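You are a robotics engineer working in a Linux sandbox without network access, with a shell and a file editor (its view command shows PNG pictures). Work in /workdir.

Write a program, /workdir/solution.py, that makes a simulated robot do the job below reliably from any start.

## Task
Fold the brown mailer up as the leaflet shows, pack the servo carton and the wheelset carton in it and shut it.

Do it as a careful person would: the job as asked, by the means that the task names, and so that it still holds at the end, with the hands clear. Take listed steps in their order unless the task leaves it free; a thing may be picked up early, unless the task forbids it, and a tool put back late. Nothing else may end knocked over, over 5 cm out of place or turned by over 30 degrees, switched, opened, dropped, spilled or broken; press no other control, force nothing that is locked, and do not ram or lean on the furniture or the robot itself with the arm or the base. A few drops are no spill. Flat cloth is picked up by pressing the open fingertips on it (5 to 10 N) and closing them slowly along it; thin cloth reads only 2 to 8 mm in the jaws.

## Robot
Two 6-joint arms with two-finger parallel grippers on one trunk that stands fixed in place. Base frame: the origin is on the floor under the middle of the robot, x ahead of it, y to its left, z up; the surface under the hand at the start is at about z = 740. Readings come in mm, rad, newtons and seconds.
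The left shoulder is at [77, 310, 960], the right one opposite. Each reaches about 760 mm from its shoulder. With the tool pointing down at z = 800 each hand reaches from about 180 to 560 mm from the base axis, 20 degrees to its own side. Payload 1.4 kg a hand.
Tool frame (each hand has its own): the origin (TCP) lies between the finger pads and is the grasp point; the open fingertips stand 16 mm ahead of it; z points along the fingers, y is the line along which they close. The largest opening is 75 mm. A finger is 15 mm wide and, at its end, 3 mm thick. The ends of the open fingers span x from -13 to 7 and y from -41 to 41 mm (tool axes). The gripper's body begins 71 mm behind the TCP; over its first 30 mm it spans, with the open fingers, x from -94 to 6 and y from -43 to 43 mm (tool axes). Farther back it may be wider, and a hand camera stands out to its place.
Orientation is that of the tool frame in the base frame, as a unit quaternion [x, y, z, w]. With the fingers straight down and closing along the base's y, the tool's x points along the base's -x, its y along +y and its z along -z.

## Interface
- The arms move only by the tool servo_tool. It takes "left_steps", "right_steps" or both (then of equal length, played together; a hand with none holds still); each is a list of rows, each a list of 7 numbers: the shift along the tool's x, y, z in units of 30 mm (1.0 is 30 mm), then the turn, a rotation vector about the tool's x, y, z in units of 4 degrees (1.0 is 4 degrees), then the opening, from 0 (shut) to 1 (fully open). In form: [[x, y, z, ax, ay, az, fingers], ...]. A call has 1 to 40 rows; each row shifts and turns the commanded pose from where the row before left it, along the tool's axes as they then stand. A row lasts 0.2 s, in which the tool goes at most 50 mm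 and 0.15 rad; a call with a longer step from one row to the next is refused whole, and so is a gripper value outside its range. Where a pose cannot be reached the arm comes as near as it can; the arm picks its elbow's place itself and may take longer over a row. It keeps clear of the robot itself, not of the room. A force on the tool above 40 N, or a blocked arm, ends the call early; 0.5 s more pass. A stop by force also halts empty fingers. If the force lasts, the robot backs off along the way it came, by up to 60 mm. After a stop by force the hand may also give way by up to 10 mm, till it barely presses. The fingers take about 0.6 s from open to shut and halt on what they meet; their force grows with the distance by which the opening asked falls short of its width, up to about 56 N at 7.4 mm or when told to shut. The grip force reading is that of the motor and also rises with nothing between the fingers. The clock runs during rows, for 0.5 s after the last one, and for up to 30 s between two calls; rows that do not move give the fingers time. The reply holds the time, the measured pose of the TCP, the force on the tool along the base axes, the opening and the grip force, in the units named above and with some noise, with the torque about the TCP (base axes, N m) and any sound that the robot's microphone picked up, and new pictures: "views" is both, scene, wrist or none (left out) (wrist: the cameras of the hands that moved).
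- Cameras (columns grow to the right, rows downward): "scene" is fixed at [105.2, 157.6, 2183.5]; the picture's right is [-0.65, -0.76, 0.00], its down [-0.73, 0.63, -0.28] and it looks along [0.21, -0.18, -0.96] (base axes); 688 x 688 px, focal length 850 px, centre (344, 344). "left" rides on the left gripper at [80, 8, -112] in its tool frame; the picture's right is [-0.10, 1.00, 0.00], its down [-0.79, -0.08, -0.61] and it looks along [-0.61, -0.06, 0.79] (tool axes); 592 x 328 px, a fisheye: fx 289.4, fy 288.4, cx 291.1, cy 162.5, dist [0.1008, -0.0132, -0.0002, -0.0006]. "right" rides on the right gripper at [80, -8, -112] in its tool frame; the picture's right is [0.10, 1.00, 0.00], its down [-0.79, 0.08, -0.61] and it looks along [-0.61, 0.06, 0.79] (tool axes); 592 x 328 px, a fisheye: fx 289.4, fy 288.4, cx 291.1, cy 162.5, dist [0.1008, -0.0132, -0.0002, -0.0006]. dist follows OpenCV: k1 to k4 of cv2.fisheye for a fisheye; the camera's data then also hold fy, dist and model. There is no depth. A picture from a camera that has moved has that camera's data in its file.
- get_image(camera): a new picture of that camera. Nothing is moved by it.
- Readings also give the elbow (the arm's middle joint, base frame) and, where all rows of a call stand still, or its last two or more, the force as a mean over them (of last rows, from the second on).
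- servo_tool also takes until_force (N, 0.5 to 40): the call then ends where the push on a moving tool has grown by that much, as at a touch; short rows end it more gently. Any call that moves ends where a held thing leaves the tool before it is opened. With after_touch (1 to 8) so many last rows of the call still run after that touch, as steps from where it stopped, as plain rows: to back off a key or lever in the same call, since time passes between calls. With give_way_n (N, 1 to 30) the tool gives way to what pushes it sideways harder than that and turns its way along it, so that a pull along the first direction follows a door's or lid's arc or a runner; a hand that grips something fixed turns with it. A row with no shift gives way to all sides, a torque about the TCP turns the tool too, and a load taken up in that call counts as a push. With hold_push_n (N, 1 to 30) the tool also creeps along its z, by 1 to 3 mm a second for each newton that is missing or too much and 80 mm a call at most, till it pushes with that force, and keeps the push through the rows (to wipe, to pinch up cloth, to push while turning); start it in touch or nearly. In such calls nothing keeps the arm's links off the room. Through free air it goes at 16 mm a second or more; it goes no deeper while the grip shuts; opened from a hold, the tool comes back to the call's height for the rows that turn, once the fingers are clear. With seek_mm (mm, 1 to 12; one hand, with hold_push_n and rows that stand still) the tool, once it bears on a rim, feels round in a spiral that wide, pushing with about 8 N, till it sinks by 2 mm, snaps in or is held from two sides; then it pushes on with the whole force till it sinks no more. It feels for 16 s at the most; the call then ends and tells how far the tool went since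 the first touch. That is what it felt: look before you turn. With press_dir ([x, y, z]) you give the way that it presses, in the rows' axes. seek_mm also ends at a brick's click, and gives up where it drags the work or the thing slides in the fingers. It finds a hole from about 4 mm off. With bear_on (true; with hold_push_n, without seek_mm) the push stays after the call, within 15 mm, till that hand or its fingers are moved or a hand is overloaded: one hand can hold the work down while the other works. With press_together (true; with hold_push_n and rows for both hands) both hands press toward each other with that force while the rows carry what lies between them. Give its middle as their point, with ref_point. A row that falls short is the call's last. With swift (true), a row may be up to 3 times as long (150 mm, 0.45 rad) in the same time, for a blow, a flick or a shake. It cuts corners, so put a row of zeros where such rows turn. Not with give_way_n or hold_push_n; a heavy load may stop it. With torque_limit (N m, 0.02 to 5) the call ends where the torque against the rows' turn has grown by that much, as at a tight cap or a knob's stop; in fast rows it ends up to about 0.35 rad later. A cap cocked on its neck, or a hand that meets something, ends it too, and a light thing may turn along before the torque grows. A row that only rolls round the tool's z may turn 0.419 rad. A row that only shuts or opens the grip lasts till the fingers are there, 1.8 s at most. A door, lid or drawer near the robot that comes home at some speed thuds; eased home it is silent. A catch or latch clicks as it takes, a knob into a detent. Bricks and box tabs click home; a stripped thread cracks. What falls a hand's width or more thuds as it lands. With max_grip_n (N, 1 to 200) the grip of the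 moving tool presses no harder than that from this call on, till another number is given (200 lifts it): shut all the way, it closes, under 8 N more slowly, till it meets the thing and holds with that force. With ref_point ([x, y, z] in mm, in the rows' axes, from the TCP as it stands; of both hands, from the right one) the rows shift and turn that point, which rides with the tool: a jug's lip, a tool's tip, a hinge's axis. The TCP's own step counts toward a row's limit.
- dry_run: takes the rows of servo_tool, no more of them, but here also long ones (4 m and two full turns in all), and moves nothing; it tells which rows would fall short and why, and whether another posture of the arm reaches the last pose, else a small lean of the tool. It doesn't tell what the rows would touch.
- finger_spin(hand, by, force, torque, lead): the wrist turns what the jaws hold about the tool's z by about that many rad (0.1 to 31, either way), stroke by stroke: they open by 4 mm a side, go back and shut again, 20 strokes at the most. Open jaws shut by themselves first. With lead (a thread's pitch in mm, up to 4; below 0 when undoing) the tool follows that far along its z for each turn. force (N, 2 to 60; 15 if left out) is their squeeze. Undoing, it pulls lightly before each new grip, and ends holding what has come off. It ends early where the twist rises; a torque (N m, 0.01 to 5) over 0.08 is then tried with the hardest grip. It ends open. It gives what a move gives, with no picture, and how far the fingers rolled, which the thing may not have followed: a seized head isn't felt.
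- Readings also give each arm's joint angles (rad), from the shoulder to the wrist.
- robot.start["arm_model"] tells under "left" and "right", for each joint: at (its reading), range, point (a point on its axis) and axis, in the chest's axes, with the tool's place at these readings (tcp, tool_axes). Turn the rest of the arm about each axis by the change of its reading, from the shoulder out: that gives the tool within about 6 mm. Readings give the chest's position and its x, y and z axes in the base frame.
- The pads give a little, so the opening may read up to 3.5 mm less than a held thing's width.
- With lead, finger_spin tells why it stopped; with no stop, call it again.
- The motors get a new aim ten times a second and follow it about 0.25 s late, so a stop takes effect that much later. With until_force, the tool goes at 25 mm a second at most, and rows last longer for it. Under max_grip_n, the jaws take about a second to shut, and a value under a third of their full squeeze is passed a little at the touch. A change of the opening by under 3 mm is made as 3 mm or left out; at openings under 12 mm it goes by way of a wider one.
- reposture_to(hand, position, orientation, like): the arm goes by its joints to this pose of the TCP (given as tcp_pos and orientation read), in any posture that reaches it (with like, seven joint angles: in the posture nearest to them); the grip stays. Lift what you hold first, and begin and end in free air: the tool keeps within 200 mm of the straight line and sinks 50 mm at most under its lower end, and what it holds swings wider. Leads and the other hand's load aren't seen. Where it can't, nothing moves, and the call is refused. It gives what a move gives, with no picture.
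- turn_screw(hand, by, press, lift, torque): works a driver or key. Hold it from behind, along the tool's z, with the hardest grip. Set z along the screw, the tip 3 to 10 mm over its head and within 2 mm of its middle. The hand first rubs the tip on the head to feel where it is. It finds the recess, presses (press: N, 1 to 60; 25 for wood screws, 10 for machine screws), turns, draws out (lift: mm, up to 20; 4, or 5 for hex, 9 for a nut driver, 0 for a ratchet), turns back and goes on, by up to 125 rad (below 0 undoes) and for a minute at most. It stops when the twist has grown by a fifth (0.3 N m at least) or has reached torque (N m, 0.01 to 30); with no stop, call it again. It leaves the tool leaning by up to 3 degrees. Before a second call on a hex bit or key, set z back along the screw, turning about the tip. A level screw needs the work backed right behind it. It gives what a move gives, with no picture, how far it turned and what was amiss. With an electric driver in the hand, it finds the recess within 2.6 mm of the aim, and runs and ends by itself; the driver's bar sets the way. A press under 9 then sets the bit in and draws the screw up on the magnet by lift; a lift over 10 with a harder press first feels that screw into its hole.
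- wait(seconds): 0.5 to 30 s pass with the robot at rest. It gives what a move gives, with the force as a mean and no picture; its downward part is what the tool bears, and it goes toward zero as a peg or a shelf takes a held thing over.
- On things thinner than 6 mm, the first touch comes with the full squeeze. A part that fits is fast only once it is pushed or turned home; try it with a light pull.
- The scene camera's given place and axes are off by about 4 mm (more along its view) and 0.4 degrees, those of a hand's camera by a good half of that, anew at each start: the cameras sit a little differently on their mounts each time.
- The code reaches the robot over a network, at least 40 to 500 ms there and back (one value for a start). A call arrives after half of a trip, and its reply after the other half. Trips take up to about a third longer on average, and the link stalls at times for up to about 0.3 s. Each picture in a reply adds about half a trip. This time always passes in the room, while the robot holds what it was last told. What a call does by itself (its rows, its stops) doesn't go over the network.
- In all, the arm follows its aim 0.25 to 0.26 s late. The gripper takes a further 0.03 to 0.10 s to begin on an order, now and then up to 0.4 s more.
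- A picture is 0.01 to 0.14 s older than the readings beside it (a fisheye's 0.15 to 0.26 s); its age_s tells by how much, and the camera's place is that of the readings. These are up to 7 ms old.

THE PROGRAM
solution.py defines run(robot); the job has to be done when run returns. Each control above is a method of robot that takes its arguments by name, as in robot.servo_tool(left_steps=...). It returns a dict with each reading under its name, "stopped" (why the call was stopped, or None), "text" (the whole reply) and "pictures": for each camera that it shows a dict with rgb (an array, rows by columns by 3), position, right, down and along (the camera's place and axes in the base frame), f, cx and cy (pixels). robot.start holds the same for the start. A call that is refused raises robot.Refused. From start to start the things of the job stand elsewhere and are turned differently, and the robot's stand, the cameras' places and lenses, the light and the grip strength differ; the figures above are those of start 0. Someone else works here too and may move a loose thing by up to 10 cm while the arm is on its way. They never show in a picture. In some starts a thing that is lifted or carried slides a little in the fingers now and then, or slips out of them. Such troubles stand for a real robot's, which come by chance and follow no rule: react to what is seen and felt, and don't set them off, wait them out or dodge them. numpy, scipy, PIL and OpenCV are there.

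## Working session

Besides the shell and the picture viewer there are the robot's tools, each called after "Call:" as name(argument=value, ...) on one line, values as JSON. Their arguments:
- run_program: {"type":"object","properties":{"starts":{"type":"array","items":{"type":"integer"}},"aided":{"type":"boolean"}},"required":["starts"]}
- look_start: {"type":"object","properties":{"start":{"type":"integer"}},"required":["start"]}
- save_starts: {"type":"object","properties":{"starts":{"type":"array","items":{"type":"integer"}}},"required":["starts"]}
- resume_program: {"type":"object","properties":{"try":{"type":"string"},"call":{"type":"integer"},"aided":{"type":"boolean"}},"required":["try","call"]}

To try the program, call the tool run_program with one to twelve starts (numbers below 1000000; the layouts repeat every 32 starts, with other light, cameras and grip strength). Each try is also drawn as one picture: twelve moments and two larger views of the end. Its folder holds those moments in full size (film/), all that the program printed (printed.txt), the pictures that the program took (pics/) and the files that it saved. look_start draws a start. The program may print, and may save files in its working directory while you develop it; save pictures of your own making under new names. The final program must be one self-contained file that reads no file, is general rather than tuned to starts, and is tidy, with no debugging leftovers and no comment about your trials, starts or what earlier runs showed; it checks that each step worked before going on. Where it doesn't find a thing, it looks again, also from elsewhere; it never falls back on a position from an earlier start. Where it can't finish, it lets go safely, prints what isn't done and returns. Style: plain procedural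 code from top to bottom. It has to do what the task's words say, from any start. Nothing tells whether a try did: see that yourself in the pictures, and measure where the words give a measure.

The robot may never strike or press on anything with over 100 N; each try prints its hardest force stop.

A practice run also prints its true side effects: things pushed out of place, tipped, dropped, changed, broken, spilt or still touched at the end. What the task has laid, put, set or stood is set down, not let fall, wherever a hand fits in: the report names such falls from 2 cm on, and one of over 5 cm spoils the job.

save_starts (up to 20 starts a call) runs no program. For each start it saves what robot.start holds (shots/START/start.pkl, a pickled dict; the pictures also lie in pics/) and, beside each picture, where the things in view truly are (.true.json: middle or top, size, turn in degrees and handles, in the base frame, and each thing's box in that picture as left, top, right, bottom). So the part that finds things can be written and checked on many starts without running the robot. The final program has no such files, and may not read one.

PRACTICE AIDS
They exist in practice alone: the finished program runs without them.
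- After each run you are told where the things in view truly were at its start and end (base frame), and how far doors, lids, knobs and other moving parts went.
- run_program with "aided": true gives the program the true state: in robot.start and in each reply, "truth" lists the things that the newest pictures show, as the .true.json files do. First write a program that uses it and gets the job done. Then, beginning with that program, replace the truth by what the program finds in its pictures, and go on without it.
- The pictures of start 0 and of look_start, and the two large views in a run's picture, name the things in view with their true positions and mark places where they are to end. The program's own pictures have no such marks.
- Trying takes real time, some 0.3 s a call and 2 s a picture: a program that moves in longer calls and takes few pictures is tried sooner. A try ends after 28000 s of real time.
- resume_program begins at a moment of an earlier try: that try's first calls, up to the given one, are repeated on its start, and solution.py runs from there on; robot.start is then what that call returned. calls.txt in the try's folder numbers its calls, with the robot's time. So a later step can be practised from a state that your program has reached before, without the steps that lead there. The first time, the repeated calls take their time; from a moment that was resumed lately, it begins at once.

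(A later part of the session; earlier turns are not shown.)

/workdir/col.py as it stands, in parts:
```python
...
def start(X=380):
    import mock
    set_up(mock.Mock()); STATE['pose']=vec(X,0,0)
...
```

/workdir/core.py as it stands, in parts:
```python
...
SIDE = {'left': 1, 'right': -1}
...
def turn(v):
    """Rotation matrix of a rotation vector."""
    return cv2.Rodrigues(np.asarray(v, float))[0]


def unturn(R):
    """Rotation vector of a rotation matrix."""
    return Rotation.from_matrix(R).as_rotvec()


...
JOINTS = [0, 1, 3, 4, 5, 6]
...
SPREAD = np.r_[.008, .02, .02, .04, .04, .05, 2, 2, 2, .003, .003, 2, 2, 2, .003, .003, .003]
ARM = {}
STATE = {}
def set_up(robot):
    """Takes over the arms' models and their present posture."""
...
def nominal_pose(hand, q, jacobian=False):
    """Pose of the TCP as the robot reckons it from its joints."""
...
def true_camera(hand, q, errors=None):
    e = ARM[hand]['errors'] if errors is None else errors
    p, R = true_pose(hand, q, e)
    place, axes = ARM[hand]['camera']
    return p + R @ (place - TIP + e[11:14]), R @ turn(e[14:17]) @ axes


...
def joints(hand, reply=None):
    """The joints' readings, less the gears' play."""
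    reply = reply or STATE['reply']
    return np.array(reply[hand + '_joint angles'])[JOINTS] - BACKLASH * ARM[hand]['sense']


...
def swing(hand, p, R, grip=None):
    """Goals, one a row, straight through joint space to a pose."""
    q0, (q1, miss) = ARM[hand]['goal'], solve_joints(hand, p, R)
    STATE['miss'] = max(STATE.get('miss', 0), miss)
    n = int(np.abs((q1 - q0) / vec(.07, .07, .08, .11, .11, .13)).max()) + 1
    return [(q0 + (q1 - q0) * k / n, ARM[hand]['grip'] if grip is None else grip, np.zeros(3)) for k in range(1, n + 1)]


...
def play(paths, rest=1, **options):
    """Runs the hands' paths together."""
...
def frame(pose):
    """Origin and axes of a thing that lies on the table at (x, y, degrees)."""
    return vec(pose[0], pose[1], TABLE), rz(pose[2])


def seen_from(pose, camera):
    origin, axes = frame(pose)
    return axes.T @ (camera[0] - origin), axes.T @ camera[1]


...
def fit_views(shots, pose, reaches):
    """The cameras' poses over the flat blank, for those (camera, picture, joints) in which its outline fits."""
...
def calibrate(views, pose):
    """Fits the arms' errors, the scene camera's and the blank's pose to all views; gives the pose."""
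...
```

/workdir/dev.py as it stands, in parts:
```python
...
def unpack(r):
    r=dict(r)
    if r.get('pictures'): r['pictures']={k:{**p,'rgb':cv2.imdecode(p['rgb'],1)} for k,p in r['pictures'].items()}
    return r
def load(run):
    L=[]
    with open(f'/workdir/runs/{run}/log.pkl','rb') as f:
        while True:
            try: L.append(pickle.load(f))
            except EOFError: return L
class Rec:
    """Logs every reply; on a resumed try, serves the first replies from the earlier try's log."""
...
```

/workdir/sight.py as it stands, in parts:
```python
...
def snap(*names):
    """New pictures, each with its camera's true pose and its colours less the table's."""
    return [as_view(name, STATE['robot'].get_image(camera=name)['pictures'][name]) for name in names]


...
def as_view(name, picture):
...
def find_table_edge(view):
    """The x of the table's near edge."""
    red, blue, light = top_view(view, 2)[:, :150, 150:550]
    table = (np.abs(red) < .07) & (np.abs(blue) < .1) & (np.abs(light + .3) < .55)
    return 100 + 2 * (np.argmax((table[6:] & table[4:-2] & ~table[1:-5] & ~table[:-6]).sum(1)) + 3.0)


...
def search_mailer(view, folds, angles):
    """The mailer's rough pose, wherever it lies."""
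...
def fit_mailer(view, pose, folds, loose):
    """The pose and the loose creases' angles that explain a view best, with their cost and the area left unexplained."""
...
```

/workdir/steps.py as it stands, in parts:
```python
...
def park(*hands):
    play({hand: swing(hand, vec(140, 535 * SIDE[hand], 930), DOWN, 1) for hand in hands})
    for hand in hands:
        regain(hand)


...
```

View /workdir/v/a.png

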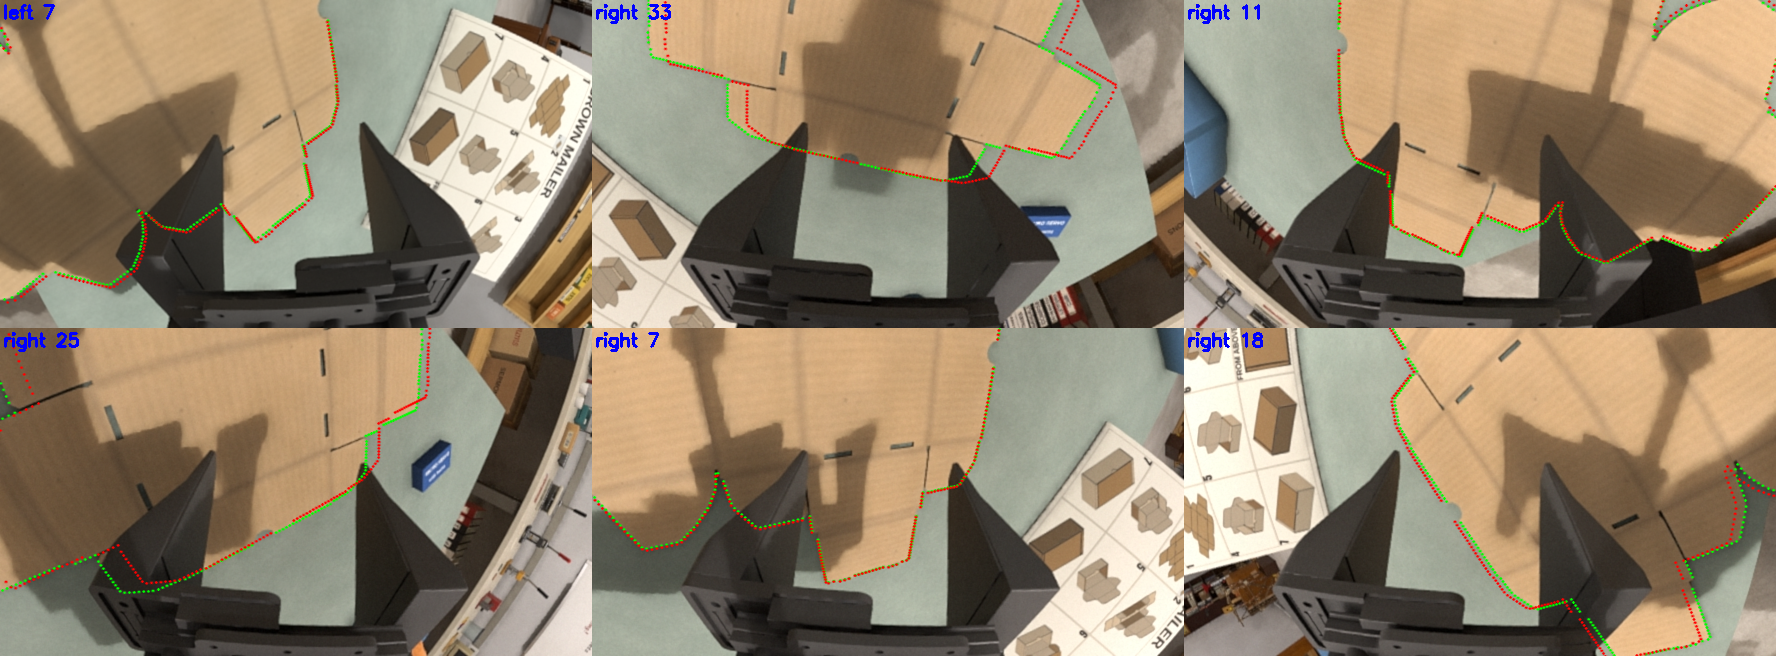

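```bash
cd /workdir && cat > ed2.py <<'E'
import sys,dev,core,sight,numpy as np,cv2,itertools,pickle,os
from core import *
from scipy.optimize import least_squares
class R: pass
def views_of(run):
    f=f'/tmp/views_{run}.pkl'; L=dev.load(run)[:18]; core.say=lambda *a:0
    r=R(); r.start=dev.unpack(L[0][2]); set_up(r); shots=[]; pose=None; Q=[]; last={h:np.array(r.start[h+'_joint angles'])[JOINTS] for h in SIDE}
    if os.path.exists(f): return pickle.load(open(f,'rb'))
    for name,kw,rep in L[1:]:
        rep=dev.unpack(rep)
        if name=='servo_tool':
            STATE['reply']=rep; now={h:joints(h) for h in SIDE}; d={h:now[h]-last[h] for h in SIDE}; last=now
        for k,p in rep.get('pictures',{}).items():
            if k=='scene' and pose is None:
                v=sight.as_view(k,p); STATE['edge']=sight.find_table_edge(v)
                pose=P=sight.fit_mailer(v,sight.search_mailer(v,{},range(0,360,4)),{},{})['pose']; shots.append((k,p,None))
            elif k!='scene' and len(shots)<11: p['d']=d[k]; shots.append((k,p,joints(k)))
    for reaches in ((40, 30, 25, 15, 8, 4, 3, 3),(20,15,8,4,3,3)):
        views=fit_views(shots,pose,reaches); pose=calibrate(views,pose)
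    for v in views: v['picture']={k:x for k,x in v['picture'].items() if k!='rgb'}
    out=views,pose,{h:ARM[h]['errors'] for h in SIDE}; pickle.dump(out,open(f,'wb')); return out
def misfit(view,e,pose,dq):
    place,axes=seen_from(pose,true_camera(view['name'],view['q']+dq,e)); R=axes@view['camera'][1].T
    return view['root']@np.r_[place-R@view['camera'][0],unturn(R)]
if __name__=='__main__':
  for run in sys.argv[1:]:
    views,pose,E=views_of(run)
    for h in SIDE:
        V=[v for v in views if v['name']==h]
        def f(x,js):
            dq=np.zeros((len(V),6)); dq[:,js]=x[17:].reshape(len(V),len(js))*.02
            return np.r_[x,np.concatenate([misfit(v,x[:17]*SPREAD,pose,d) for v,d in zip(V,dq)])]
        res={}
        for js in ([],[0],[1],[2],[3],[4],[5]):
            s=least_squares(f,np.r_[E[h]/SPREAD,np.zeros(len(V)*len(js))],args=(js,),max_nfev=8); res[str(js)]=(round(2*s.cost),np.degrees(s.x[17:]*.02))
        b=min(res,key=lambda k:res[k][0]); j=int(b[1:-1] or 0)
        print(run[4:],h,[res[k][0] for k in res],b,res[b][1],'moved',np.degrees([v['picture']['d'][j] for v in V]).round())
E
python3 ed2.py 057_start13 056_start13 057_start26 057_start18 057_start29 057_start8 057_start19 056_start2 056_start11 056_start21
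```

```text
start13 left [132, 95, 108, 85, 66, 105, 60] [5] [-0.   0.4 -0.5 -0.7  1.1] moved [  64.  -80.   95.   77. -113.]
start13 right [1598, 174, 1495, 1118, 1112, 866, 1371] [0] [ 2.1 -1.2  2.2  0.  -1. ] moved [ 95.   8. -23.  -2.  32.]
start13 left [132, 70, 113, 100, 78, 107, 50] [5] [ 0.   0.8 -0.6 -0.7  0.7] moved [  29.  -81.   95.   77. -113.]
start13 right [1592, 190, 1505, 1168, 1145, 863, 1367] [0] [ 2.2 -1.2  2.1  0.2 -1. ] moved [ 59.   8. -23.  -2.  32.]
start26 left [98, 65, 88, 83, 78, 55, 44] [5] [-0.2  0.3 -0.8 -0.   0.9] moved [  69.  -80.   84.   86. -105.]
start26 right [95, 43, 66, 44, 29, 65, 51] [3] [-0.3  0.7 -0.7  0.5 -0.3] moved [  6. -56.  59. -69.  45.]
start18 left [94, 43, 71, 64, 58, 72, 38] [5] [-0.4  0.6 -0.8 -0.6  0.4] moved [  67.  -81.   98.   75. -117.]
start18 right [172, 91, 134, 97, 70, 133, 70] [3] [-0.4  0.8 -1.1  0.6 -0.1] moved [ 13. -63.  69. -74.  31.]
start29 left [220, 101, 152, 107, 92, 148, 120] [3] [-0.3  1.1 -0.9  0.7  0. ] moved [ -2. -51.  58. -65.  36.]
start29 right [188, 105, 140, 109, 83, 170, 97] [3] [-0.6  0.5 -0.1  0.9 -0.8] moved [ 19. -59.  46. -64.  74.]
start8 left [142, 74, 113, 81, 55, 114, 78] [3] [-0.3  0.5 -1.   0.4 -0.5] moved [  2. -53.  53. -63.  45.]
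start8 right [79, 35, 67, 54, 44, 57, 48] [0] [ 0.2 -0.5  0.2  0.2 -0.4] moved [110.  14. -29.   6.  25.]
start19 left [83, 42, 70, 61, 50, 68, 40] [5] [-0.2  0.3 -0.7 -0.4  0.6] moved [  61.  -80.   83.   86. -105.]
start19 right [189, 87, 163, 129, 95, 167, 59] [5] [-0.3  0.9 -1.  -0.3  1. ] moved [  61.  -79.   83.   86. -105.]
start2 left [203, 89, 135, 90, 73, 150, 78] [3] [-0.6  1.  -1.1  0.6 -0.1] moved [  6. -56.  60. -69.  42.]
start2 right [98, 48, 94, 86, 66, 73, 48] [0] [ 0.5 -0.1  0.5  0.6 -0.2] moved [ 73.  12. -27.   5.  25.]
start11 left [261, 82, 214, 176, 173, 177, 212] [0] [-0.  -1.2  0.2 -0.4 -0.9] moved [ 68.  10. -29.   8.  25.]
start11 right [175, 108, 142, 88, 86, 130, 160] [3] [-0.   0.3 -1.  -0.6  0. ] moved [ 16. -64.  66. -73.  42.]
start21 left [104, 74, 92, 84, 77, 89, 49] [5] [-0.2  0.5 -1.  -0.2  0.5] moved [  33.  -81.  101.   73. -121.]
start21 right [163, 87, 126, 102, 86, 121, 72] [5] [-0.2  0.7 -0.8 -0.7  0.7] moved [  12.  -83.   89.   78. -101.]
```

```bash
cd /workdir && cat > ed3.py <<'E'
from ed2 import *
import copy
print(dev.load('057_start13')[0][2]['arm_model']['right'])
for run in sys.argv[1:]:
    views,pose,E=views_of(run)
    for h in SIDE:
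        V=[v for v in views if v['name']==h]; A0=ARM[h]['axes'].copy(); P0=ARM[h]['points'].copy(); arm0=copy.deepcopy(ARM[h])
        def f(x,kind,j,k):
            ARM[h].update(copy.deepcopy(arm0)); dq=np.zeros((len(V),6)); a=ARM[h]
            if kind=='link':   # turn all beyond joint j about a chest axis (at the start posture)
                T=turn(np.eye(3)[k]*x[17]*.03); c=P0[j]
                a['axes'][j:]=A0[j:]@T.T; a['points'][j:]=(P0[j:]-c)@T.T+c; a['tcp']=T@(a['tcp']-c)+c; a['tool']=T@a['tool']
            if kind=='gain': dq[:,j]=[(v['q'][j]-V[0]['q'][j])*x[17]*.03 for v in V]
            if kind=='play': dq[:,j]=[np.sign(v['picture']['d'][j])*x[17]*.02 for v in V]
            if kind=='cross': dq[:,j]=[(v['q'][k]-V[0]['q'][k])*x[17]*.03 for v in V]
            return np.r_[x,np.concatenate([misfit(v,x[:17]*SPREAD,pose,d) for v,d in zip(V,dq)])]
        res={}
        for c in [('none',0,0)]+[('link',j,k) for j in range(1,6) for k in range(3)]+[(n,j,0) for n in ('gain','play') for j in range(6)]+[('cross',0,k) for k in range(1,6)]:
            s=least_squares(f,np.r_[E[h]/SPREAD,0],args=c,max_nfev=5); res[c]=(round(2*s.cost),round(float(s.x[17]),2))
        ARM[h].update(arm0)
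        print(run[4:],h,res[('none',0,0)][0],*[f'{k[0]}{k[1]}{k[2]}:{res[k]}' for k in sorted(res,key=res.get)[:5]])
E
python3 ed3.py 057_start13 056_start11 057_start29 057_start19 056_start2
```

```text
{'at': [0.48468, 0.18256, 0.0, 1.53065, 1.42314, 1.5591, 0.48189], 'range': [[-2.58309, 3.01942], [-1.53589, 2.05949], [0.0, 0.0], [0.03491, 3.05433], [-1.53589, 1.53589], [0.03491, 3.10669], [-2.05949, 2.05949]], 'point': [[60.0, -300.0, -40.9], [77.7, -290.7, 0.0], [77.7, -290.7, 0.0], [120.1, -268.3, 259.6], [342.2, -151.4, 284.2], [377.5, -132.8, 210.4], [342.5, -150.8, 174.9]], 'axis': [[0.0, 0.0, 1.0], [-0.4659, 0.8848, 0.0], [0.0, 0.0, 0.0], [-0.4659, 0.8848, 0.0], [-0.4659, 0.8848, 0.0], [-0.8848, -0.4659, -0.0051], [-0.0009, 0.0127, -0.9999]], 'slides': [False, False, False, False, False, False, False], 'tcp': [298.4, -149.2, 44.0], 'tool_axes': [[-1.0, -0.0029, 0.0008], [-0.0029, 0.9999, 0.0127], [-0.0009, 0.0127, -0.9999]]}
start13 left 132 play50:(77, -0.46) gain50:(93, -0.26) gain30:(106, -0.55) link51:(106, 0.68) play30:(107, -0.34)
start13 right 1598 cross02:(447, -1.09) cross03:(490, 1.41) link20:(565, -1.74) link21:(569, -3.3) cross01:(594, 1.93)
start11 left 261 cross03:(184, 0.32) gain00:(196, -1.13) cross02:(200, -0.24) link20:(202, 0.45) link21:(204, -0.68)
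start11 right 175 link20:(103, 0.5) link21:(106, -0.74) cross01:(112, -0.47) cross03:(117, -0.29) cross02:(117, 0.25)
start29 left 220 gain30:(117, -0.89) gain00:(131, -1.2) play50:(135, -0.58) gain20:(136, 0.58) cross05:(139, 0.32)
start29 right 188 gain30:(94, -0.71) play50:(112, -0.5) play30:(114, -0.55) gain00:(120, -1.14) link50:(125, -1.21)
start19 left 83 play50:(47, -0.36) gain00:(49, -0.84) link51:(52, 0.69) play30:(53, -0.36) gain30:(55, -0.45)
start19 right 189 play50:(71, -0.64) link51:(112, 0.9) gain00:(121, -1.2) gain30:(121, -0.67) play30:(123, -0.51)
start2 left 203 gain30:(97, -0.91) gain00:(114, -1.26) play50:(116, -0.55) play30:(117, -0.55) gain50:(126, -0.42)
start2 right 98 play50:(61, -0.39) link51:(63, 0.8) link50:(66, -1.03) gain00:(69, -0.82) play40:(78, -0.26)
```

```bash
cd /workdir && cat > solution.py <<'E'
import sys; sys.path.insert(0,'/workdir')
import steps
from steps import *
from dev import Rec
def run(robot):
    set_up(Rec(robot)); park(*SIDE)
    view, = snap('scene'); STATE['edge']=find_table_edge(view)
    pose = fit_mailer(view, search_mailer(view, {}, range(0, 360, 4)), {}, {})['pose']
    for hand, s in SIDE.items():
        for yaw, head, tilt, distance in ((-40, 0, 0, 260), (60, -40, 30, 230)):
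            R = rz(head * s) @ ry(-tilt) @ rz((yaw - head) * s) @ DOWN
            p = vec(min(pose[0] + 20, 430), pose[1] + 20 * s, TABLE + distance - 130) + R @ vec(-30, 0, 0)
            play({hand: swing(hand, p, R)}, rest=2, views='wrist')
            q=ARM[hand]['goal'].copy()
            for d in (vec(1,0,0,0,0,0),vec(-1,0,0,0,0,0),vec(0,-1,1,1,1,1),vec(0,1,-1,-1,-1,-1)):
                play({hand:[(q+d*.015*k,1,np.zeros(3)) for k in (2,4,6,6,5,4,3,2,1,0)]},rest=3,views='wrist')
        park(hand)
E
```

```text
(no output)
```

Call:
run_program(starts=[13,11,29], aided=true)

```text
start 13: the program ran to its end; ended at 92 s after 24 calls; force stops 0; side effects: none; picture: runs/061_start13/film.png
truly, at the start (base frame, mm): brown mailer middle [443.0, -55.0, 741.0], turned 119.0 degrees; servo carton middle [435.0, 250.0, 750.0], turned 133.0 degrees; brown mailer inside top [440.0, -57.0, 743.0], turned 119.0 degrees; wheelset carton middle [513.0, -416.0, 749.0], turned -15.0 degrees; brown mailer right wall top middle [366.0, 81.0, 741.0], turned to 0.0 degrees (shut 90.0, open 0.0); brown mailer right inner wall middle [349.0, 112.0, 741.0], turned to 0.0 degrees (shut 90.0, open 0.0); brown mailer right outer wall middle [384.0, 50.0, 741.0], turned to -0.0 degrees (shut 90.0, open 0.0); brown mailer right back ear middle [316.0, -3.0, 741.0], turned to 0.0 degrees (shut 90.0, open 0.0); brown mailer right front ear middle [464.0, 81.0, 741.0], turned to -0.0 degrees (shut 90.0, open 0.0); brown mailer right lid wing middle [244.0, -52.0, 741.0], turned to 0.0 degrees (shut 90.0, open 0.0); brown mailer lid middle [294.0, -140.0, 741.0], turned to -0.0 degrees (shut 90.0, open 0.0); brown mailer tuck flap middle [223.0, -180.0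, 741.0], turned to -0.0 degrees (shut 90.0, open 0.0); brown mailer left lid wing middle [344.0, -228.0, 741.0], turned to 0.0 degrees (shut 90.0, open 0.0); brown mailer back wall middle [368.0, -98.0, 741.0], turned to -0.0 degrees (shut 90.0, open 0.0); brown mailer left back ear middle [423.0, -192.0, 741.0], turned to 0.0 degrees (shut 90.0, open 0.0); brown mailer front wall middle [518.0, -13.0, 741.0], turned to 0.0 degrees (shut 90.0, open 0.0)
truly, at the end (base frame, mm): brown mailer middle [443.0, -55.0, 741.0], turned 119.0 degrees; servo carton middle [435.0, 250.0, 750.0], turned 133.0 degrees; brown mailer inside top [440.0, -57.0, 743.0], turned 119.0 degrees; wheelset carton middle [513.0, -416.0, 749.0], turned -15.0 degrees; brown mailer tuck flap middle [223.0, -180.0, 741.0], turned to -0.0 degrees (shut 90.0, open 0.0); brown mailer left lid wing middle [344.0, -228.0, 741.0], turned to 0.0 degrees (shut 90.0, open 0.0); brown mailer lid middle [294.0, -140.0, 741.0], turned to -0.0 degrees (shut 90.0, open 0.0)
truly, parts that move: brown mailer right wall top turns from 90 (shut) to 0 (open) degrees: 0 at the start, 0 to 0 on the way, 0 at the end; brown mailer right inner wall turns from 90 (shut) to 0 (open) degrees: 0 at the start, 0 to 0 on the way, 0 at the end; brown mailer right outer wall turns from 90 (shut) to 0 (open) degrees: -0 at the start, -0 to -0 on the way, -0 at the end; brown mailer right back ear turns from 90 (shut) to 0 (open) degrees: 0 at the start, 0 to 0 on the way, 0 at the end; brown mailer right front ear turns from 90 (shut) to 0 (open) degrees: -0 at the start, -0 to -0 on the way, -0 at the end; brown mailer right lid wing turns from 90 (shut) to 0 (open) degrees: 0 at the start, 0 to 0 on the way, 0 at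 the end; brown mailer lid turns from 90 (shut) to 0 (open) degrees: -0 at the start, -0 to -0 on the way, -0 at the end; brown mailer tuck flap turns from 90 (shut) to 0 (open) degrees: -0 at the start, -0 to -0 on the way, -0 at the end

start 11: the program ran to its end; ended at 100 s after 24 calls; force stops 0; side effects: none; picture: runs/061_start11/film.png
truly, at the start (base frame, mm): brown mailer middle [433.0, -39.0, 741.0], turned -14.0 degrees; servo carton middle [476.0, 360.0, 750.0], turned 80.0 degrees; brown mailer inside top [434.0, -35.0, 743.0], turned -14.0 degrees; wheelset carton middle [469.0, -250.0, 749.0], turned -152.0 degrees; brown mailer left back ear middle [349.0, 70.0, 741.0], turned to 0.0 degrees (shut 90.0, open 0.0); brown mailer left lid wing middle [378.0, 152.0, 741.0], turned to 0.0 degrees (shut 90.0, open 0.0); brown mailer left wall top middle [282.0, 0.0, 741.0], turned to -0.0 degrees (shut 90.0, open 0.0); brown mailer left outer wall middle [316.0, -9.0, 741.0], turned to -0.0 degrees (shut 90.0, open 0.0); brown mailer left inner wall middle [247.0, 9.0, 741.0], turned to -0.0 degrees (shut 90.0, open 0.0); brown mailer back wall middle [455.0, 45.0, 741.0], turned to -0.0 degrees (shut 90.0, open 0.0); brown mailer lid middle [476.0, 127.0, 741.0], turned to -0.0 degrees (shut 90.0, open 0.0); brown mailer tuck flap middle [497.0, 205.0, 741.0], turned to -0.0 degrees (shut 90.0, open 0.0); brown mailer left front ear middle [307.0, -94.0, 741.0], turned to -0.0 degrees (shut 90.0, open 0.0); brown mailer front wall middle [412.0, -123.0, 741.0], turned to 0.0 degrees (shut 90.0, open 0.0); brown mailer right lid wing middle [574.0, 102.0, 741.0], turned to 0.0 degrees (shut 90.0, open 0.0); brown mailer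 right back ear middle [560.0, 16.0, 741.0], turned to 0.0 degrees (shut 90.0, open 0.0)
truly, at the end (base frame, mm): brown mailer middle [433.0, -39.0, 741.0], turned -14.0 degrees; servo carton middle [476.0, 360.0, 750.0], turned 80.0 degrees; brown mailer inside top [434.0, -35.0, 743.0], turned -14.0 degrees; wheelset carton middle [469.0, -250.0, 749.0], turned -152.0 degrees
truly, parts that move: brown mailer left back ear turns from 90 (shut) to 0 (open) degrees: 0 at the start, 0 to 0 on the way, 0 at the end; brown mailer left lid wing turns from 90 (shut) to 0 (open) degrees: 0 at the start, 0 to 0 on the way, 0 at the end; brown mailer left wall top turns from 90 (shut) to 0 (open) degrees: -0 at the start, -0 to -0 on the way, -0 at the end; brown mailer left outer wall turns from 90 (shut) to 0 (open) degrees: -0 at the start, -0 to -0 on the way, -0 at the end; brown mailer left inner wall turns from 90 (shut) to 0 (open) degrees: -0 at the start, -0 to -0 on the way, -0 at the end; brown mailer back wall turns from 90 (shut) to 0 (open) degrees: -0 at the start, -0 to -0 on the way, -0 at the end; brown mailer lid turns from 90 (shut) to 0 (open) degrees: -0 at the start, -0 to -0 on the way, -0 at the end; brown mailer tuck flap turns from 90 (shut) to 0 (open) degrees: -0 at the start, -0 to -0 on the way, -0 at the end

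start 29: the program ran to its end; ended at 98 s after 24 calls; force stops 0; side effects: none; picture: runs/061_start29/film.png
truly, at the start (base frame, mm): brown mailer middle [346.0, 86.0, 741.0], turned -59.0 degrees; servo carton middle [350.0, 422.0, 750.0], turned 166.0 degrees; brown mailer inside top [349.0, 88.0, 743.0], turned -59.0 degrees; wheelset carton middle [372.0, -293.0, 749.0], turned -167.0 degrees; brown mailer right front ear middle [328.0, -51.0, 741.0], turned to -0.0 degrees (shut 90.0, open 0.0); brown mailer right outer wall middle [408.0, -18.0, 741.0], turned to -0.0 degrees (shut 90.0, open 0.0); brown mailer right wall top middle [426.0, -48.0, 741.0], turned to 0.0 degrees (shut 90.0, open 0.0); brown mailer left back ear middle [363.0, 223.0, 741.0], turned to 0.0 degrees (shut 90.0, open 0.0); brown mailer right inner wall middle [444.0, -79.0, 741.0], turned to 0.0 degrees (shut 90.0, open 0.0); brown mailer front wall middle [272.0, 42.0, 741.0], turned to 0.0 degrees (shut 90.0, open 0.0); brown mailer left lid wing middle [441.0, 261.0, 741.0], turned to 0.0 degrees (shut 90.0, open 0.0); brown mailer left wall top middle [265.0, 221.0, 741.0], turned to 0.0 degrees (shut 90.0, open 0.0); brown mailer left inner wall middle [247.0, 251.0, 741.0], turned to 0.0 degrees (shut 90.0, open 0.0); brown mailer left outer wall middle [283.0, 190.0, 741.0], turned to -0.0 degrees (shut 90.0, open 0.0); brown mailer right back ear middle [474.0, 37.0, 741.0], turned to 0.0 degrees (shut 90.0, open 0.0); brown mailer back wall middle [420.0, 131.0, 741.0], turned to -0.0 degrees (shut 90.0, open 0.0)
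truly, at the end (base frame, mm): brown mailer middle [346.0, 86.0, 741.0], turned -59.0 degrees; servo carton middle [350.0, 422.0, 750.0], turned 166.0 degrees; brown mailer inside top [349.0, 88.0, 743.0], turned -59.0 degrees; wheelset carton middle [372.0, -293.0, 749.0], turned -167.0 degrees; brown mailer left inner wall middle [247.0, 251.0, 741.0], turned to 0.0 degrees (shut 90.0, open 0.0); brown mailer left wall top middle [265.0, 221.0, 741.0], turned to 0.0 degrees (shut 90.0, open 0.0); brown mailer left outer wall middle [283.0, 190.0, 741.0], turned to -0.0 degrees (shut 90.0, open 0.0); brown mailer left back ear middle [363.0, 223.0, 741.0], turned to 0.0 degrees (shut 90.0, open 0.0); brown mailer left lid wing middle [441.0, 261.0, 741.0], turned to 0.0 degrees (shut 90.0, open 0.0); brown mailer left front ear middle [217.0, 136.0, 741.0], turned to -0.0 degrees (shut 90.0, open 0.0)
truly, parts that move: brown mailer right front ear turns from 90 (shut) to 0 (open) degrees: -0 at the start, -0 to -0 on the way, -0 at the end; brown mailer right outer wall turns from 90 (shut) to 0 (open) degrees: -0 at the start, -0 to -0 on the way, -0 at the end; brown mailer right wall top turns from 90 (shut) to 0 (open) degrees: 0 at the start, 0 to 0 on the way, 0 at the end; brown mailer left back ear turns from 90 (shut) to 0 (open) degrees: 0 at the start, 0 to 0 on the way, 0 at the end; brown mailer right inner wall turns from 90 (shut) to 0 (open) degrees: 0 at the start, 0 to 0 on the way, 0 at the end; brown mailer front wall turns from 90 (shut) to 0 (open) degrees: 0 at the start, 0 to 0 on the way, 0 at the end; brown mailer left lid wing turns from 90 (shut) to 0 (open) degrees: 0 at the start, 0 to 0 on the way, 0 at the end; brown mailer left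 wall top turns from 90 (shut) to 0 (open) degrees: 0 at the start, 0 to 0 on the way, 0 at the end
```

```bash
cd /workdir && cat > ed4.py <<'E'
from ed2 import *
np.set_printoptions(precision=2)
for run in sys.argv[1:]:
    L=dev.load(run); core.say=lambda *a:0
    r=R(); r.start=dev.unpack(L[0][2]); set_up(r); shots=[]; pose=None
    for name,kw,rep in L[1:]:
        rep=dev.unpack(rep)
        if name=='servo_tool': STATE['reply']=rep
        for k,p in rep.get('pictures',{}).items():
            if k=='scene' and pose is None:
                v=sight.as_view(k,p); STATE['edge']=sight.find_table_edge(v)
                pose=sight.fit_mailer(v,sight.search_mailer(v,{},range(0,360,4)),{},{})['pose']
            elif k!='scene': shots.append((k,p,joints(k)))
    V=[(fit_views([s],pose,(40, 30, 25, 15, 8, 4, 3, 3)) or [None])[0] for s in shots]
    for g in range(0,20,5):
        G=V[g:g+5]
        if None in G: print('none',[v is None for v in G]); continue
        h=G[0]['name']
        e=least_squares(lambda x:np.r_[x,misfit(G[2],x*SPREAD,pose,0)*3],np.zeros(17),max_nfev=10).x*SPREAD
        print(run[4:],h,np.degrees(G[0]['q']).round())
        for v,tag in zip(G,('swing','j0 moving -','j0 moving +','others -','others +')):
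            dq=least_squares(lambda x:np.r_[x,misfit(v,e,pose,x*.01)*3],np.zeros(6),max_nfev=10).x*.01
            print('    %-12s'%tag,np.degrees(dq))
E
python3 ed4.py 061_start13 061_start11 061_start29
```

```text
start13 left [43. 63. 30. 71. 90.  3.]
    swing        [ 0.32  0.05  0.04  0.07  0.07 -0.21]
    j0 moving -  [ 0.4  -0.02 -0.1   0.09 -0.07  0.02]
    j0 moving +  [ 0.02 -0.02  0.04 -0.02  0.03  0.03]
    others -     [ 0.09 -0.05  0.01  0.21  0.27  0.09]
    others +     [ 0.09  0.15 -0.13  0.03 -0.02  0.02]
start13 left [ 33.  31. 105.  15.  86.  94.]
    swing        [ 0.35  0.04  0.04  0.28  0.17 -0.52]
    j0 moving -  [ 0.33  0.02  0.03 -0.06  0.03 -0.02]
    j0 moving +  [ 0.03 -0.02  0.03 -0.03  0.04  0.  ]
    others -     [ 0.   -0.16  0.07 -0.06  0.05  0.07]
    others +     [ 0.01 -0.03 -0.   -0.18 -0.18 -0.04]
start13 right [32. 63. 31. 81. 90. -8.]
    swing        [ 0.43 -0.16  0.11  0.05 -0.06 -0.01]
    j0 moving -  [ 0.49 -0.2   0.14 -0.05 -0.04  0.05]
    j0 moving +  [ 0.01 -0.01  0.02 -0.01  0.01  0.01]
    others -     [ 0.17 -0.3   0.22 -0.07  0.09  0.21]
    others +     [ 0.18  0.21 -0.31  0.1  -0.07 -0.04]
start13 right [ 16.  21. 119.  12.  78.  78.]
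    swing        [ 0.36  0.02 -0.08  0.31 -0.01 -0.32]
    j0 moving -  [ 0.46  0.02 -0.24  0.23  0.05  0.08]
    j0 moving +  [-0.01  0.02 -0.05  0.04 -0.01 -0.  ]
    others -     [-0.03 -0.16 -0.21  0.35  0.02  0.07]
    others +     [-0.01 -0.01 -0.11 -0.02 -0.16 -0.03]
start11 left [41. 60. 34. 83. 90.  1.]
    swing        [ 0.12  0.24 -0.55  0.24  0.08 -0.21]
    j0 moving -  [ 0.3   0.19 -0.31  0.13 -0.01 -0.  ]
    j0 moving +  [-0.02  0.02 -0.05  0.03 -0.02 -0.02]
    others -     [-0.11  0.09 -0.12  0.15  0.19  0.11]
    others +     [ 0.06  0.25 -0.1  -0.06 -0.02  0.02]
start11 left [ 30.  28. 110.  13.  85.  91.]
    swing        [ 0.34  0.13 -0.08  0.44 -0.08 -0.37]
    j0 moving -  [ 0.33  0.01 -0.03  0.03 -0.09 -0.04]
    j0 moving +  [-0.01  0.03 -0.06  0.06 -0.02 -0.  ]
    others -     [-0.08 -0.13 -0.03  0.22 -0.11 -0.04]
    others +     [-0.04  0.03 -0.   -0.07 -0.19 -0.15]
start11 right [35. 63. 30. 87. 89. -7.]
    swing        [ 0.26 -0.03 -0.02 -0.04 -0.04 -0.22]
    j0 moving -  [ 0.39 -0.05  0.11  0.02 -0.08 -0.03]
    j0 moving +  [ 0.   -0.    0.01 -0.01  0.   -0.  ]
    others -     [ 0.37 -0.04  0.14  0.07  0.17  0.07]
    others +     [ 0.2  -0.01  0.09  0.03 -0.12 -0.02]
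start11 right [ 20.  23. 117.  12.  80.  83.]
    swing        [ 0.34 -0.07  0.15  0.24  0.12 -0.42]
    j0 moving -  [ 0.34 -0.02  0.1  -0.06 -0.02 -0.12]
    j0 moving +  [ 0.01 -0.02  0.05 -0.05  0.01  0.  ]
    others -     [ 0.   -0.09  0.14 -0.02  0.02  0.03]
    others +     [ 0.12  0.02  0.04 -0.1  -0.09 -0.08]
start29 left [34. 39. 74. 66. 89. -6.]
    swing        [ 0.24  0.03 -0.06  0.06 -0.09 -0.23]
    j0 moving -  [ 0.37  0.06 -0.2   0.18  0.05  0.02]
    j0 moving +  [-0.01  0.04 -0.07  0.05 -0.01 -0.01]
    others -     [ 0.06  0.05 -0.16  0.33  0.2   0.19]
    others +     [ 0.05  0.12 -0.01 -0.09 -0.06 -0.12]
start29 left [ 15.   8. 137.   8.  78.  78.]
    swing        [ 0.36  0.11  0.02  0.41  0.05 -0.58]
    j0 moving -  [ 0.42  0.01  0.01 -0.03 -0.02  0.13]
    j0 moving +  [-0.01  0.01 -0.02  0.01 -0.01 -0.01]
    others -     [-0.01 -0.21  0.05  0.11  0.15  0.2 ]
    others +     [-0.01  0.06  0.03 -0.13 -0.18 -0.  ]
start29 right [50. 61. 33. 85. 93. 18.]
    swing        [ 0.27 -0.19  0.04 -0.26 -0.15 -0.24]
    j0 moving -  [ 0.28 -0.09  0.05 -0.11 -0.05 -0.04]
    j0 moving +  [ 0.   -0.01  0.03 -0.01  0.    0.  ]
    others -     [ 0.01 -0.18  0.18 -0.14  0.26  0.04]
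    others +     [-0.06  0.    0.01 -0.23 -0.01 -0.05]
start29 right [ 42.  23. 116.  11.  91. 102.]
    swing        [ 0.37 -0.   -0.02  0.52  0.11 -0.44]
    j0 moving -  [ 0.36 -0.08 -0.06 -0.05  0.08  0.04]
    j0 moving +  [ 0.   -0.    0.02 -0.02  0.01 -0.  ]
    others -     [-0.06 -0.2  -0.06  0.04  0.06  0.03]
    others +     [ 0.07  0.05 -0.06 -0.11 -0.1   0.06]
```

```bash
cd /workdir && cat > ed5.py <<'E'
from ed2 import *
np.set_printoptions(precision=2)
for run in sys.argv[1:]:
    views,pose,E=views_of(run)
    for h in SIDE:
        V=[v for v in views if v['name']==h]
        for loose in (1,10):
            def f(x): return np.r_[x[:17]/loose,x[17:],np.concatenate([misfit(v,x[:17]*SPREAD,pose+x[17:]*[4,4,.5],0) for v in V])]
            s=least_squares(f,np.zeros(20),max_nfev=12)
            print(run[4:],h,loose,round(2*s.cost),np.degrees(s.x[:6]*SPREAD[:6]),s.x[6:])
        if s.cost>50:
          for v in V:
            a=seen_from(pose+s.x[17:]*[4,4,.5],true_camera(h,v['q'],s.x[:17]*SPREAD)); b=v['camera']
            print('   ',frame(pose)[1]@(b[0]-a[0]),np.degrees(frame(pose)[1]@unturn(b[1]@a[1].T)),np.degrees(v['q']).round())
E
python3 ed5.py 057_start13 056_start11
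```

```text
start13 left 1 126 [ 0.78 -0.59  0.68 -0.87  1.71  1.98] [-0.65 -0.09 -0.51  1.47  1.24  1.5   0.93 -1.49 -0.56 -0.56 -0.2   1.29  0.18  0.7 ]
start13 left 10 84 [ 1.27 -3.48  1.52 -1.1   1.56  2.23] [-1.92  1.19  0.42 11.58  9.32  1.86  1.02 -0.07 -0.85  0.02 -0.21  0.04 -0.02  0.02]
start13 right 1 1586 [ 0.36  0.05 -0.41  5.62  1.99  3.  ] [ 0.33 -0.08  4.68  4.48  3.46 -0.71  1.91  8.18 -3.83  3.58 -0.28 -0.67  0.16 -1.35]
start13 right 10 1288 [ 0.26 -2.57  1.17  4.    3.02  1.99] [ 1.45 -0.36 13.05  3.43 21.24 -1.08  3.04 12.48 -3.73  5.64 -0.52 -0.03  0.01 -0.03]
    [-12.36   7.44   0.28] [ 0.45 -1.05  0.67] [32. 62. 32. 81. 90. -8.]
    [ 7.79 -7.28 -2.22] [ 0.52  0.5  -0.41] [ 40.  19. 118.  19.  91. -90.]
    [-5.72 -3.38 -1.79] [ 0.5  -1.3   0.41] [17. 72. 32. 81. 57. -4.]
    [-3.47 -6.34  2.43] [ 0.    0.18 -0.23] [ 15.  21. 119.  12.  78.  78.]
    [ 1.97  2.58 -5.12] [ 0.09 -0.72 -0.77] [ 48.  45.  78.  49. 124. -25.]
start11 left 1 251 [-0.72  0.14  0.83  2.63  1.13  1.52] [ 0.84  0.09  2.51 -0.78  2.16  1.39 -0.76  2.36  0.98 -0.65  0.12 -1.67 -0.17 -0.36]
start11 left 10 187 [-1.09 -2.02  1.91  1.64  1.35  1.25] [ 3.19 -0.27  6.69  4.69 13.34  1.74 -1.15  4.16  0.49 -0.03  0.21 -0.06  0.01  0.02]
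    [-4.96 -2.46  1.05] [-0.08 -0.44 -0.1 ] [41. 61. 32. 83. 91.  2.]
    [ 3.32 -2.95  0.43] [0.69 0.28 0.23] [ 51.  32.  98.  26.  94. -80.]
    [-2.36  2.31 -1.65] [-0.26 -0.21 -0.07] [22. 76. 32. 82. 39.  5.]
    [2.03 1.51 1.53] [ 0.1   0.47 -0.18] [ 30.  28. 109.  14.  85.  91.]
    [-1.89 -1.63 -2.01] [ 0.02 -0.65  0.44] [ 55.  69.  31.  74. 124. -17.]
start11 right 1 168 [ 0.48 -0.07  0.83 -5.12 -0.7  -5.62] [-0.61  0.22 -1.16 -4.38 -1.04 -1.09 -0.82 -2.66 -0.08 -0.34  0.05  1.21 -0.45 -0.08]
start11 right 10 99 [ 0.86 -1.23  1.12 -5.1  -1.14 -5.16] [ -2.41  -0.01  -1.78 -10.49  -0.49  -1.03  -1.91  -2.23  -1.59   0.14   0.26   0.05   0.     0.01]
```

```bash
cd /workdir && python3 - <<'E'
from ed2 import *
np.set_printoptions(precision=2)
L=dev.load('057_start13'); r=R(); r.start=dev.unpack(L[0][2]); set_up(r)
for n in range(0,15):
    name,kw,rep=L[n]
    if 'left_tcp_pos' not in rep: continue
    o=[]
    for h in SIDE:
        q=np.array(rep[h+'_joint angles'])[JOINTS]; p,Rr=nominal_pose(h,q); o+=[p-rep[h+'_tcp_pos'],np.array(rep[h+'_contact_force'])]
    print(n,*o,rep['chest position'],rep['chest axes'][0],[(x['centre'],x['yaw']) for x in rep.get('truth',[]) if x['name']=='brown mailer'])
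E
```

```text
0 [-0.18  0.    0.09] [ 0.   0.2 -1.3] [ 0.24  0.5  -0.33] [ 0.5 -0.1 -1.1] [-0.1, -0.1, 960.0] [1.0, -0.0002, 0.0] [([443.0, -55.0, 741.0], 119.0)]
1 [0.21 0.14 0.24] [3.3 4.5 1.6] [0.11 0.11 0.32] [ 2.8 -4.7  2. ] [-0.1, -0.1, 960.0] [1.0, 0.0, 0.0] [([443.0, -55.0, 741.0], 119.0)]
3 [-0.59 -0.13 -0.19] [-7.9  6.6 -1.5] [ 0.21 -0.07  0.32] [ 2.7 -3.9  0.7] [-0.1, -0.1, 960.0] [1.0, 0.0, 0.0] [([443.0, -55.0, 741.0], 119.0)]
4 [-0.27 -0.07  0.46] [ 4.9 -5.8 -1.1] [-0.32  0.16 -0.04] [ 3.  -3.1  1. ] [-0.1, -0.1, 960.0] [1.0, 0.0, 0.0] [([443.0, -55.0, 741.0], 119.0)]
5 [-0.28 -0.18  0.54] [-4.3  0.5  0.1] [-0.06  0.23  0.05] [ 2.3 -2.7  1.1] [-0.1, -0.1, 960.0] [1.0, 0.0, 0.0] [([443.0, -55.0, 741.0], 119.0)]
6 [-0.05  0.16 -0.3 ] [ 6.  -2.1 -1.2] [0.14 0.13 0.05] [ 2.6 -3.3  0.5] [-0.1, -0.1, 960.0] [1.0, 0.0, 0.0] [([443.0, -55.0, 741.0], 119.0)]
7 [-0.41 -0.27 -0.31] [-2.4  5.8  0.4] [0.07 0.09 0.02] [ 2.  -1.4  0.8] [-0.1, -0.1, 960.0] [1.0, 0.0, 0.0] [([443.0, -55.0, 741.0], 119.0)]
8 [ 0.11 -0.37  0.24] [3.5 3.2 1. ] [ 0.22  0.37 -0.22] [ 0.6 -2.6  0.6] [-0.1, -0.1, 960.0] [1.0, 0.0, 0.0] [([443.0, -55.0, 741.0], 119.0)]
9 [ 0.06 -0.29  0.26] [3.4 3.1 0.3] [ 0.01 -0.1   0.33] [-9.8 -5.8 -3.6] [-0.1, -0.1, 960.0] [1.0, 0.0, 0.0] [([443.0, -55.0, 741.0], 119.0)]
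10 [-0.13 -0.4  -0.  ] [2.4 4.  2.2] [-0.19 -0.21  0.1 ] [ 4.2  3.4 -1. ] [-0.1, -0.1, 960.0] [1.0, 0.0, 0.0] [([443.0, -55.0, 741.0], 119.0)]
11 [ 0.27 -0.1   0.2 ] [2.5 1.9 2.1] [ 0.11 -0.34 -0.05] [-10.4  -1.6  -1. ] [-0.1, -0.1, 960.0] [1.0, 0.0, 0.0] [([443.0, -55.0, 741.0], 119.0)]
12 [-0.03  0.04  0.52] [2.7 2.  0.4] [0.32 0.05 0.25] [ 4.7  1.9 -1.2] [-0.1, -0.1, 960.0] [1.0, 0.0, 0.0] [([443.0, -55.0, 741.0], 119.0)]
13 [-0.08 -0.25  0.15] [2.4 3.  0.6] [-0.16 -0.51  0.23] [-4.9 -6.9 -0.3] [-0.1, -0.1, 960.0] [1.0, 0.0, 0.0] [([443.0, -55.0, 741.0], 119.0)]
14 [-0.08 -0.15 -0.05] [1.  2.7 0.8] [-0.24  0.07  0.27] [ 3.3 -2.7  0.4] [-0.1, -0.1, 960.0] [1.0, 0.0, 0.0] [([443.0, -55.0, 741.0], 119.0)]
```

```bash
cd /workdir && cat > solution.py <<'E'
import sys; sys.path.insert(0,'/workdir')
import steps
from steps import *
from dev import Rec
def run(robot):
    set_up(Rec(robot)); park(*SIDE)
    view, = snap('scene'); STATE['edge']=find_table_edge(view)
    pose = fit_mailer(view, search_mailer(view, {}, range(0, 360, 4)), {}, {})['pose']
    hand,s='right',-1
    for az in (32,48):
      u=vec(np.cos(np.radians(az)),np.sin(np.radians(az)),0)
      for r,tilt,roll in ((470,0,0),(450,0,0),(420,0,0),(380,0,0),(340,0,0),(300,-15,0),(260,-30,0),(400,0,-60),(400,0,60),(440,25,0),(360,25,0)):
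        R=rz(az)@ry(-tilt)@rz(roll)@DOWN
        play({hand: swing(hand, vec(60,-300,TABLE+125)+r*u, R)}, rest=3, views='wrist')
    park(hand)
E
```

```text
(no output)
```

Call:
run_program(starts=[13], aided=true)

```text
start 13: the program ran to its end; ended at 77 s after 25 calls; force stops 0; side effects: none; picture: runs/062_start13/film.png
truly, at the start (base frame, mm): brown mailer middle [443.0, -55.0, 741.0], turned 119.0 degrees; servo carton middle [435.0, 250.0, 750.0], turned 133.0 degrees; brown mailer inside top [440.0, -57.0, 743.0], turned 119.0 degrees; wheelset carton middle [513.0, -416.0, 749.0], turned -15.0 degrees; brown mailer right wall top middle [366.0, 81.0, 741.0], turned to 0.0 degrees (shut 90.0, open 0.0); brown mailer right inner wall middle [349.0, 112.0, 741.0], turned to 0.0 degrees (shut 90.0, open 0.0); brown mailer right outer wall middle [384.0, 50.0, 741.0], turned to -0.0 degrees (shut 90.0, open 0.0); brown mailer right back ear middle [316.0, -3.0, 741.0], turned to 0.0 degrees (shut 90.0, open 0.0); brown mailer right front ear middle [464.0, 81.0, 741.0], turned to -0.0 degrees (shut 90.0, open 0.0); brown mailer right lid wing middle [244.0, -52.0, 741.0], turned to 0.0 degrees (shut 90.0, open 0.0); brown mailer lid middle [294.0, -140.0, 741.0], turned to -0.0 degrees (shut 90.0, open 0.0); brown mailer tuck flap middle [223.0, -180.0, 741.0], turned to -0.0 degrees (shut 90.0, open 0.0); brown mailer left lid wing middle [344.0, -228.0, 741.0], turned to 0.0 degrees (shut 90.0, open 0.0); brown mailer back wall middle [368.0, -98.0, 741.0], turned to -0.0 degrees (shut 90.0, open 0.0); brown mailer left back ear middle [423.0, -192.0, 741.0], turned to 0.0 degrees (shut 90.0, open 0.0); brown mailer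 front wall middle [518.0, -13.0, 741.0], turned to 0.0 degrees (shut 90.0, open 0.0)
truly, at the end (base frame, mm): brown mailer middle [443.0, -55.0, 741.0], turned 119.0 degrees; servo carton middle [435.0, 250.0, 750.0], turned 133.0 degrees; brown mailer inside top [440.0, -57.0, 743.0], turned 119.0 degrees; wheelset carton middle [513.0, -416.0, 749.0], turned -15.0 degrees; brown mailer tuck flap middle [223.0, -180.0, 741.0], turned to -0.0 degrees (shut 90.0, open 0.0); brown mailer left lid wing middle [344.0, -228.0, 741.0], turned to 0.0 degrees (shut 90.0, open 0.0)
truly, parts that move: brown mailer right wall top turns from 90 (shut) to 0 (open) degrees: 0 at the start, 0 to 0 on the way, 0 at the end; brown mailer right inner wall turns from 90 (shut) to 0 (open) degrees: 0 at the start, 0 to 0 on the way, 0 at the end; brown mailer right outer wall turns from 90 (shut) to 0 (open) degrees: -0 at the start, -0 to -0 on the way, -0 at the end; brown mailer right back ear turns from 90 (shut) to 0 (open) degrees: 0 at the start, 0 to 0 on the way, 0 at the end; brown mailer right front ear turns from 90 (shut) to 0 (open) degrees: -0 at the start, -0 to -0 on the way, -0 at the end; brown mailer right lid wing turns from 90 (shut) to 0 (open) degrees: 0 at the start, 0 to 0 on the way, 0 at the end; brown mailer lid turns from 90 (shut) to 0 (open) degrees: -0 at the start, -0 to -0 on the way, -0 at the end; brown mailer tuck flap turns from 90 (shut) to 0 (open) degrees: -0 at the start, -0 to -0 on the way, -0 at the end
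```

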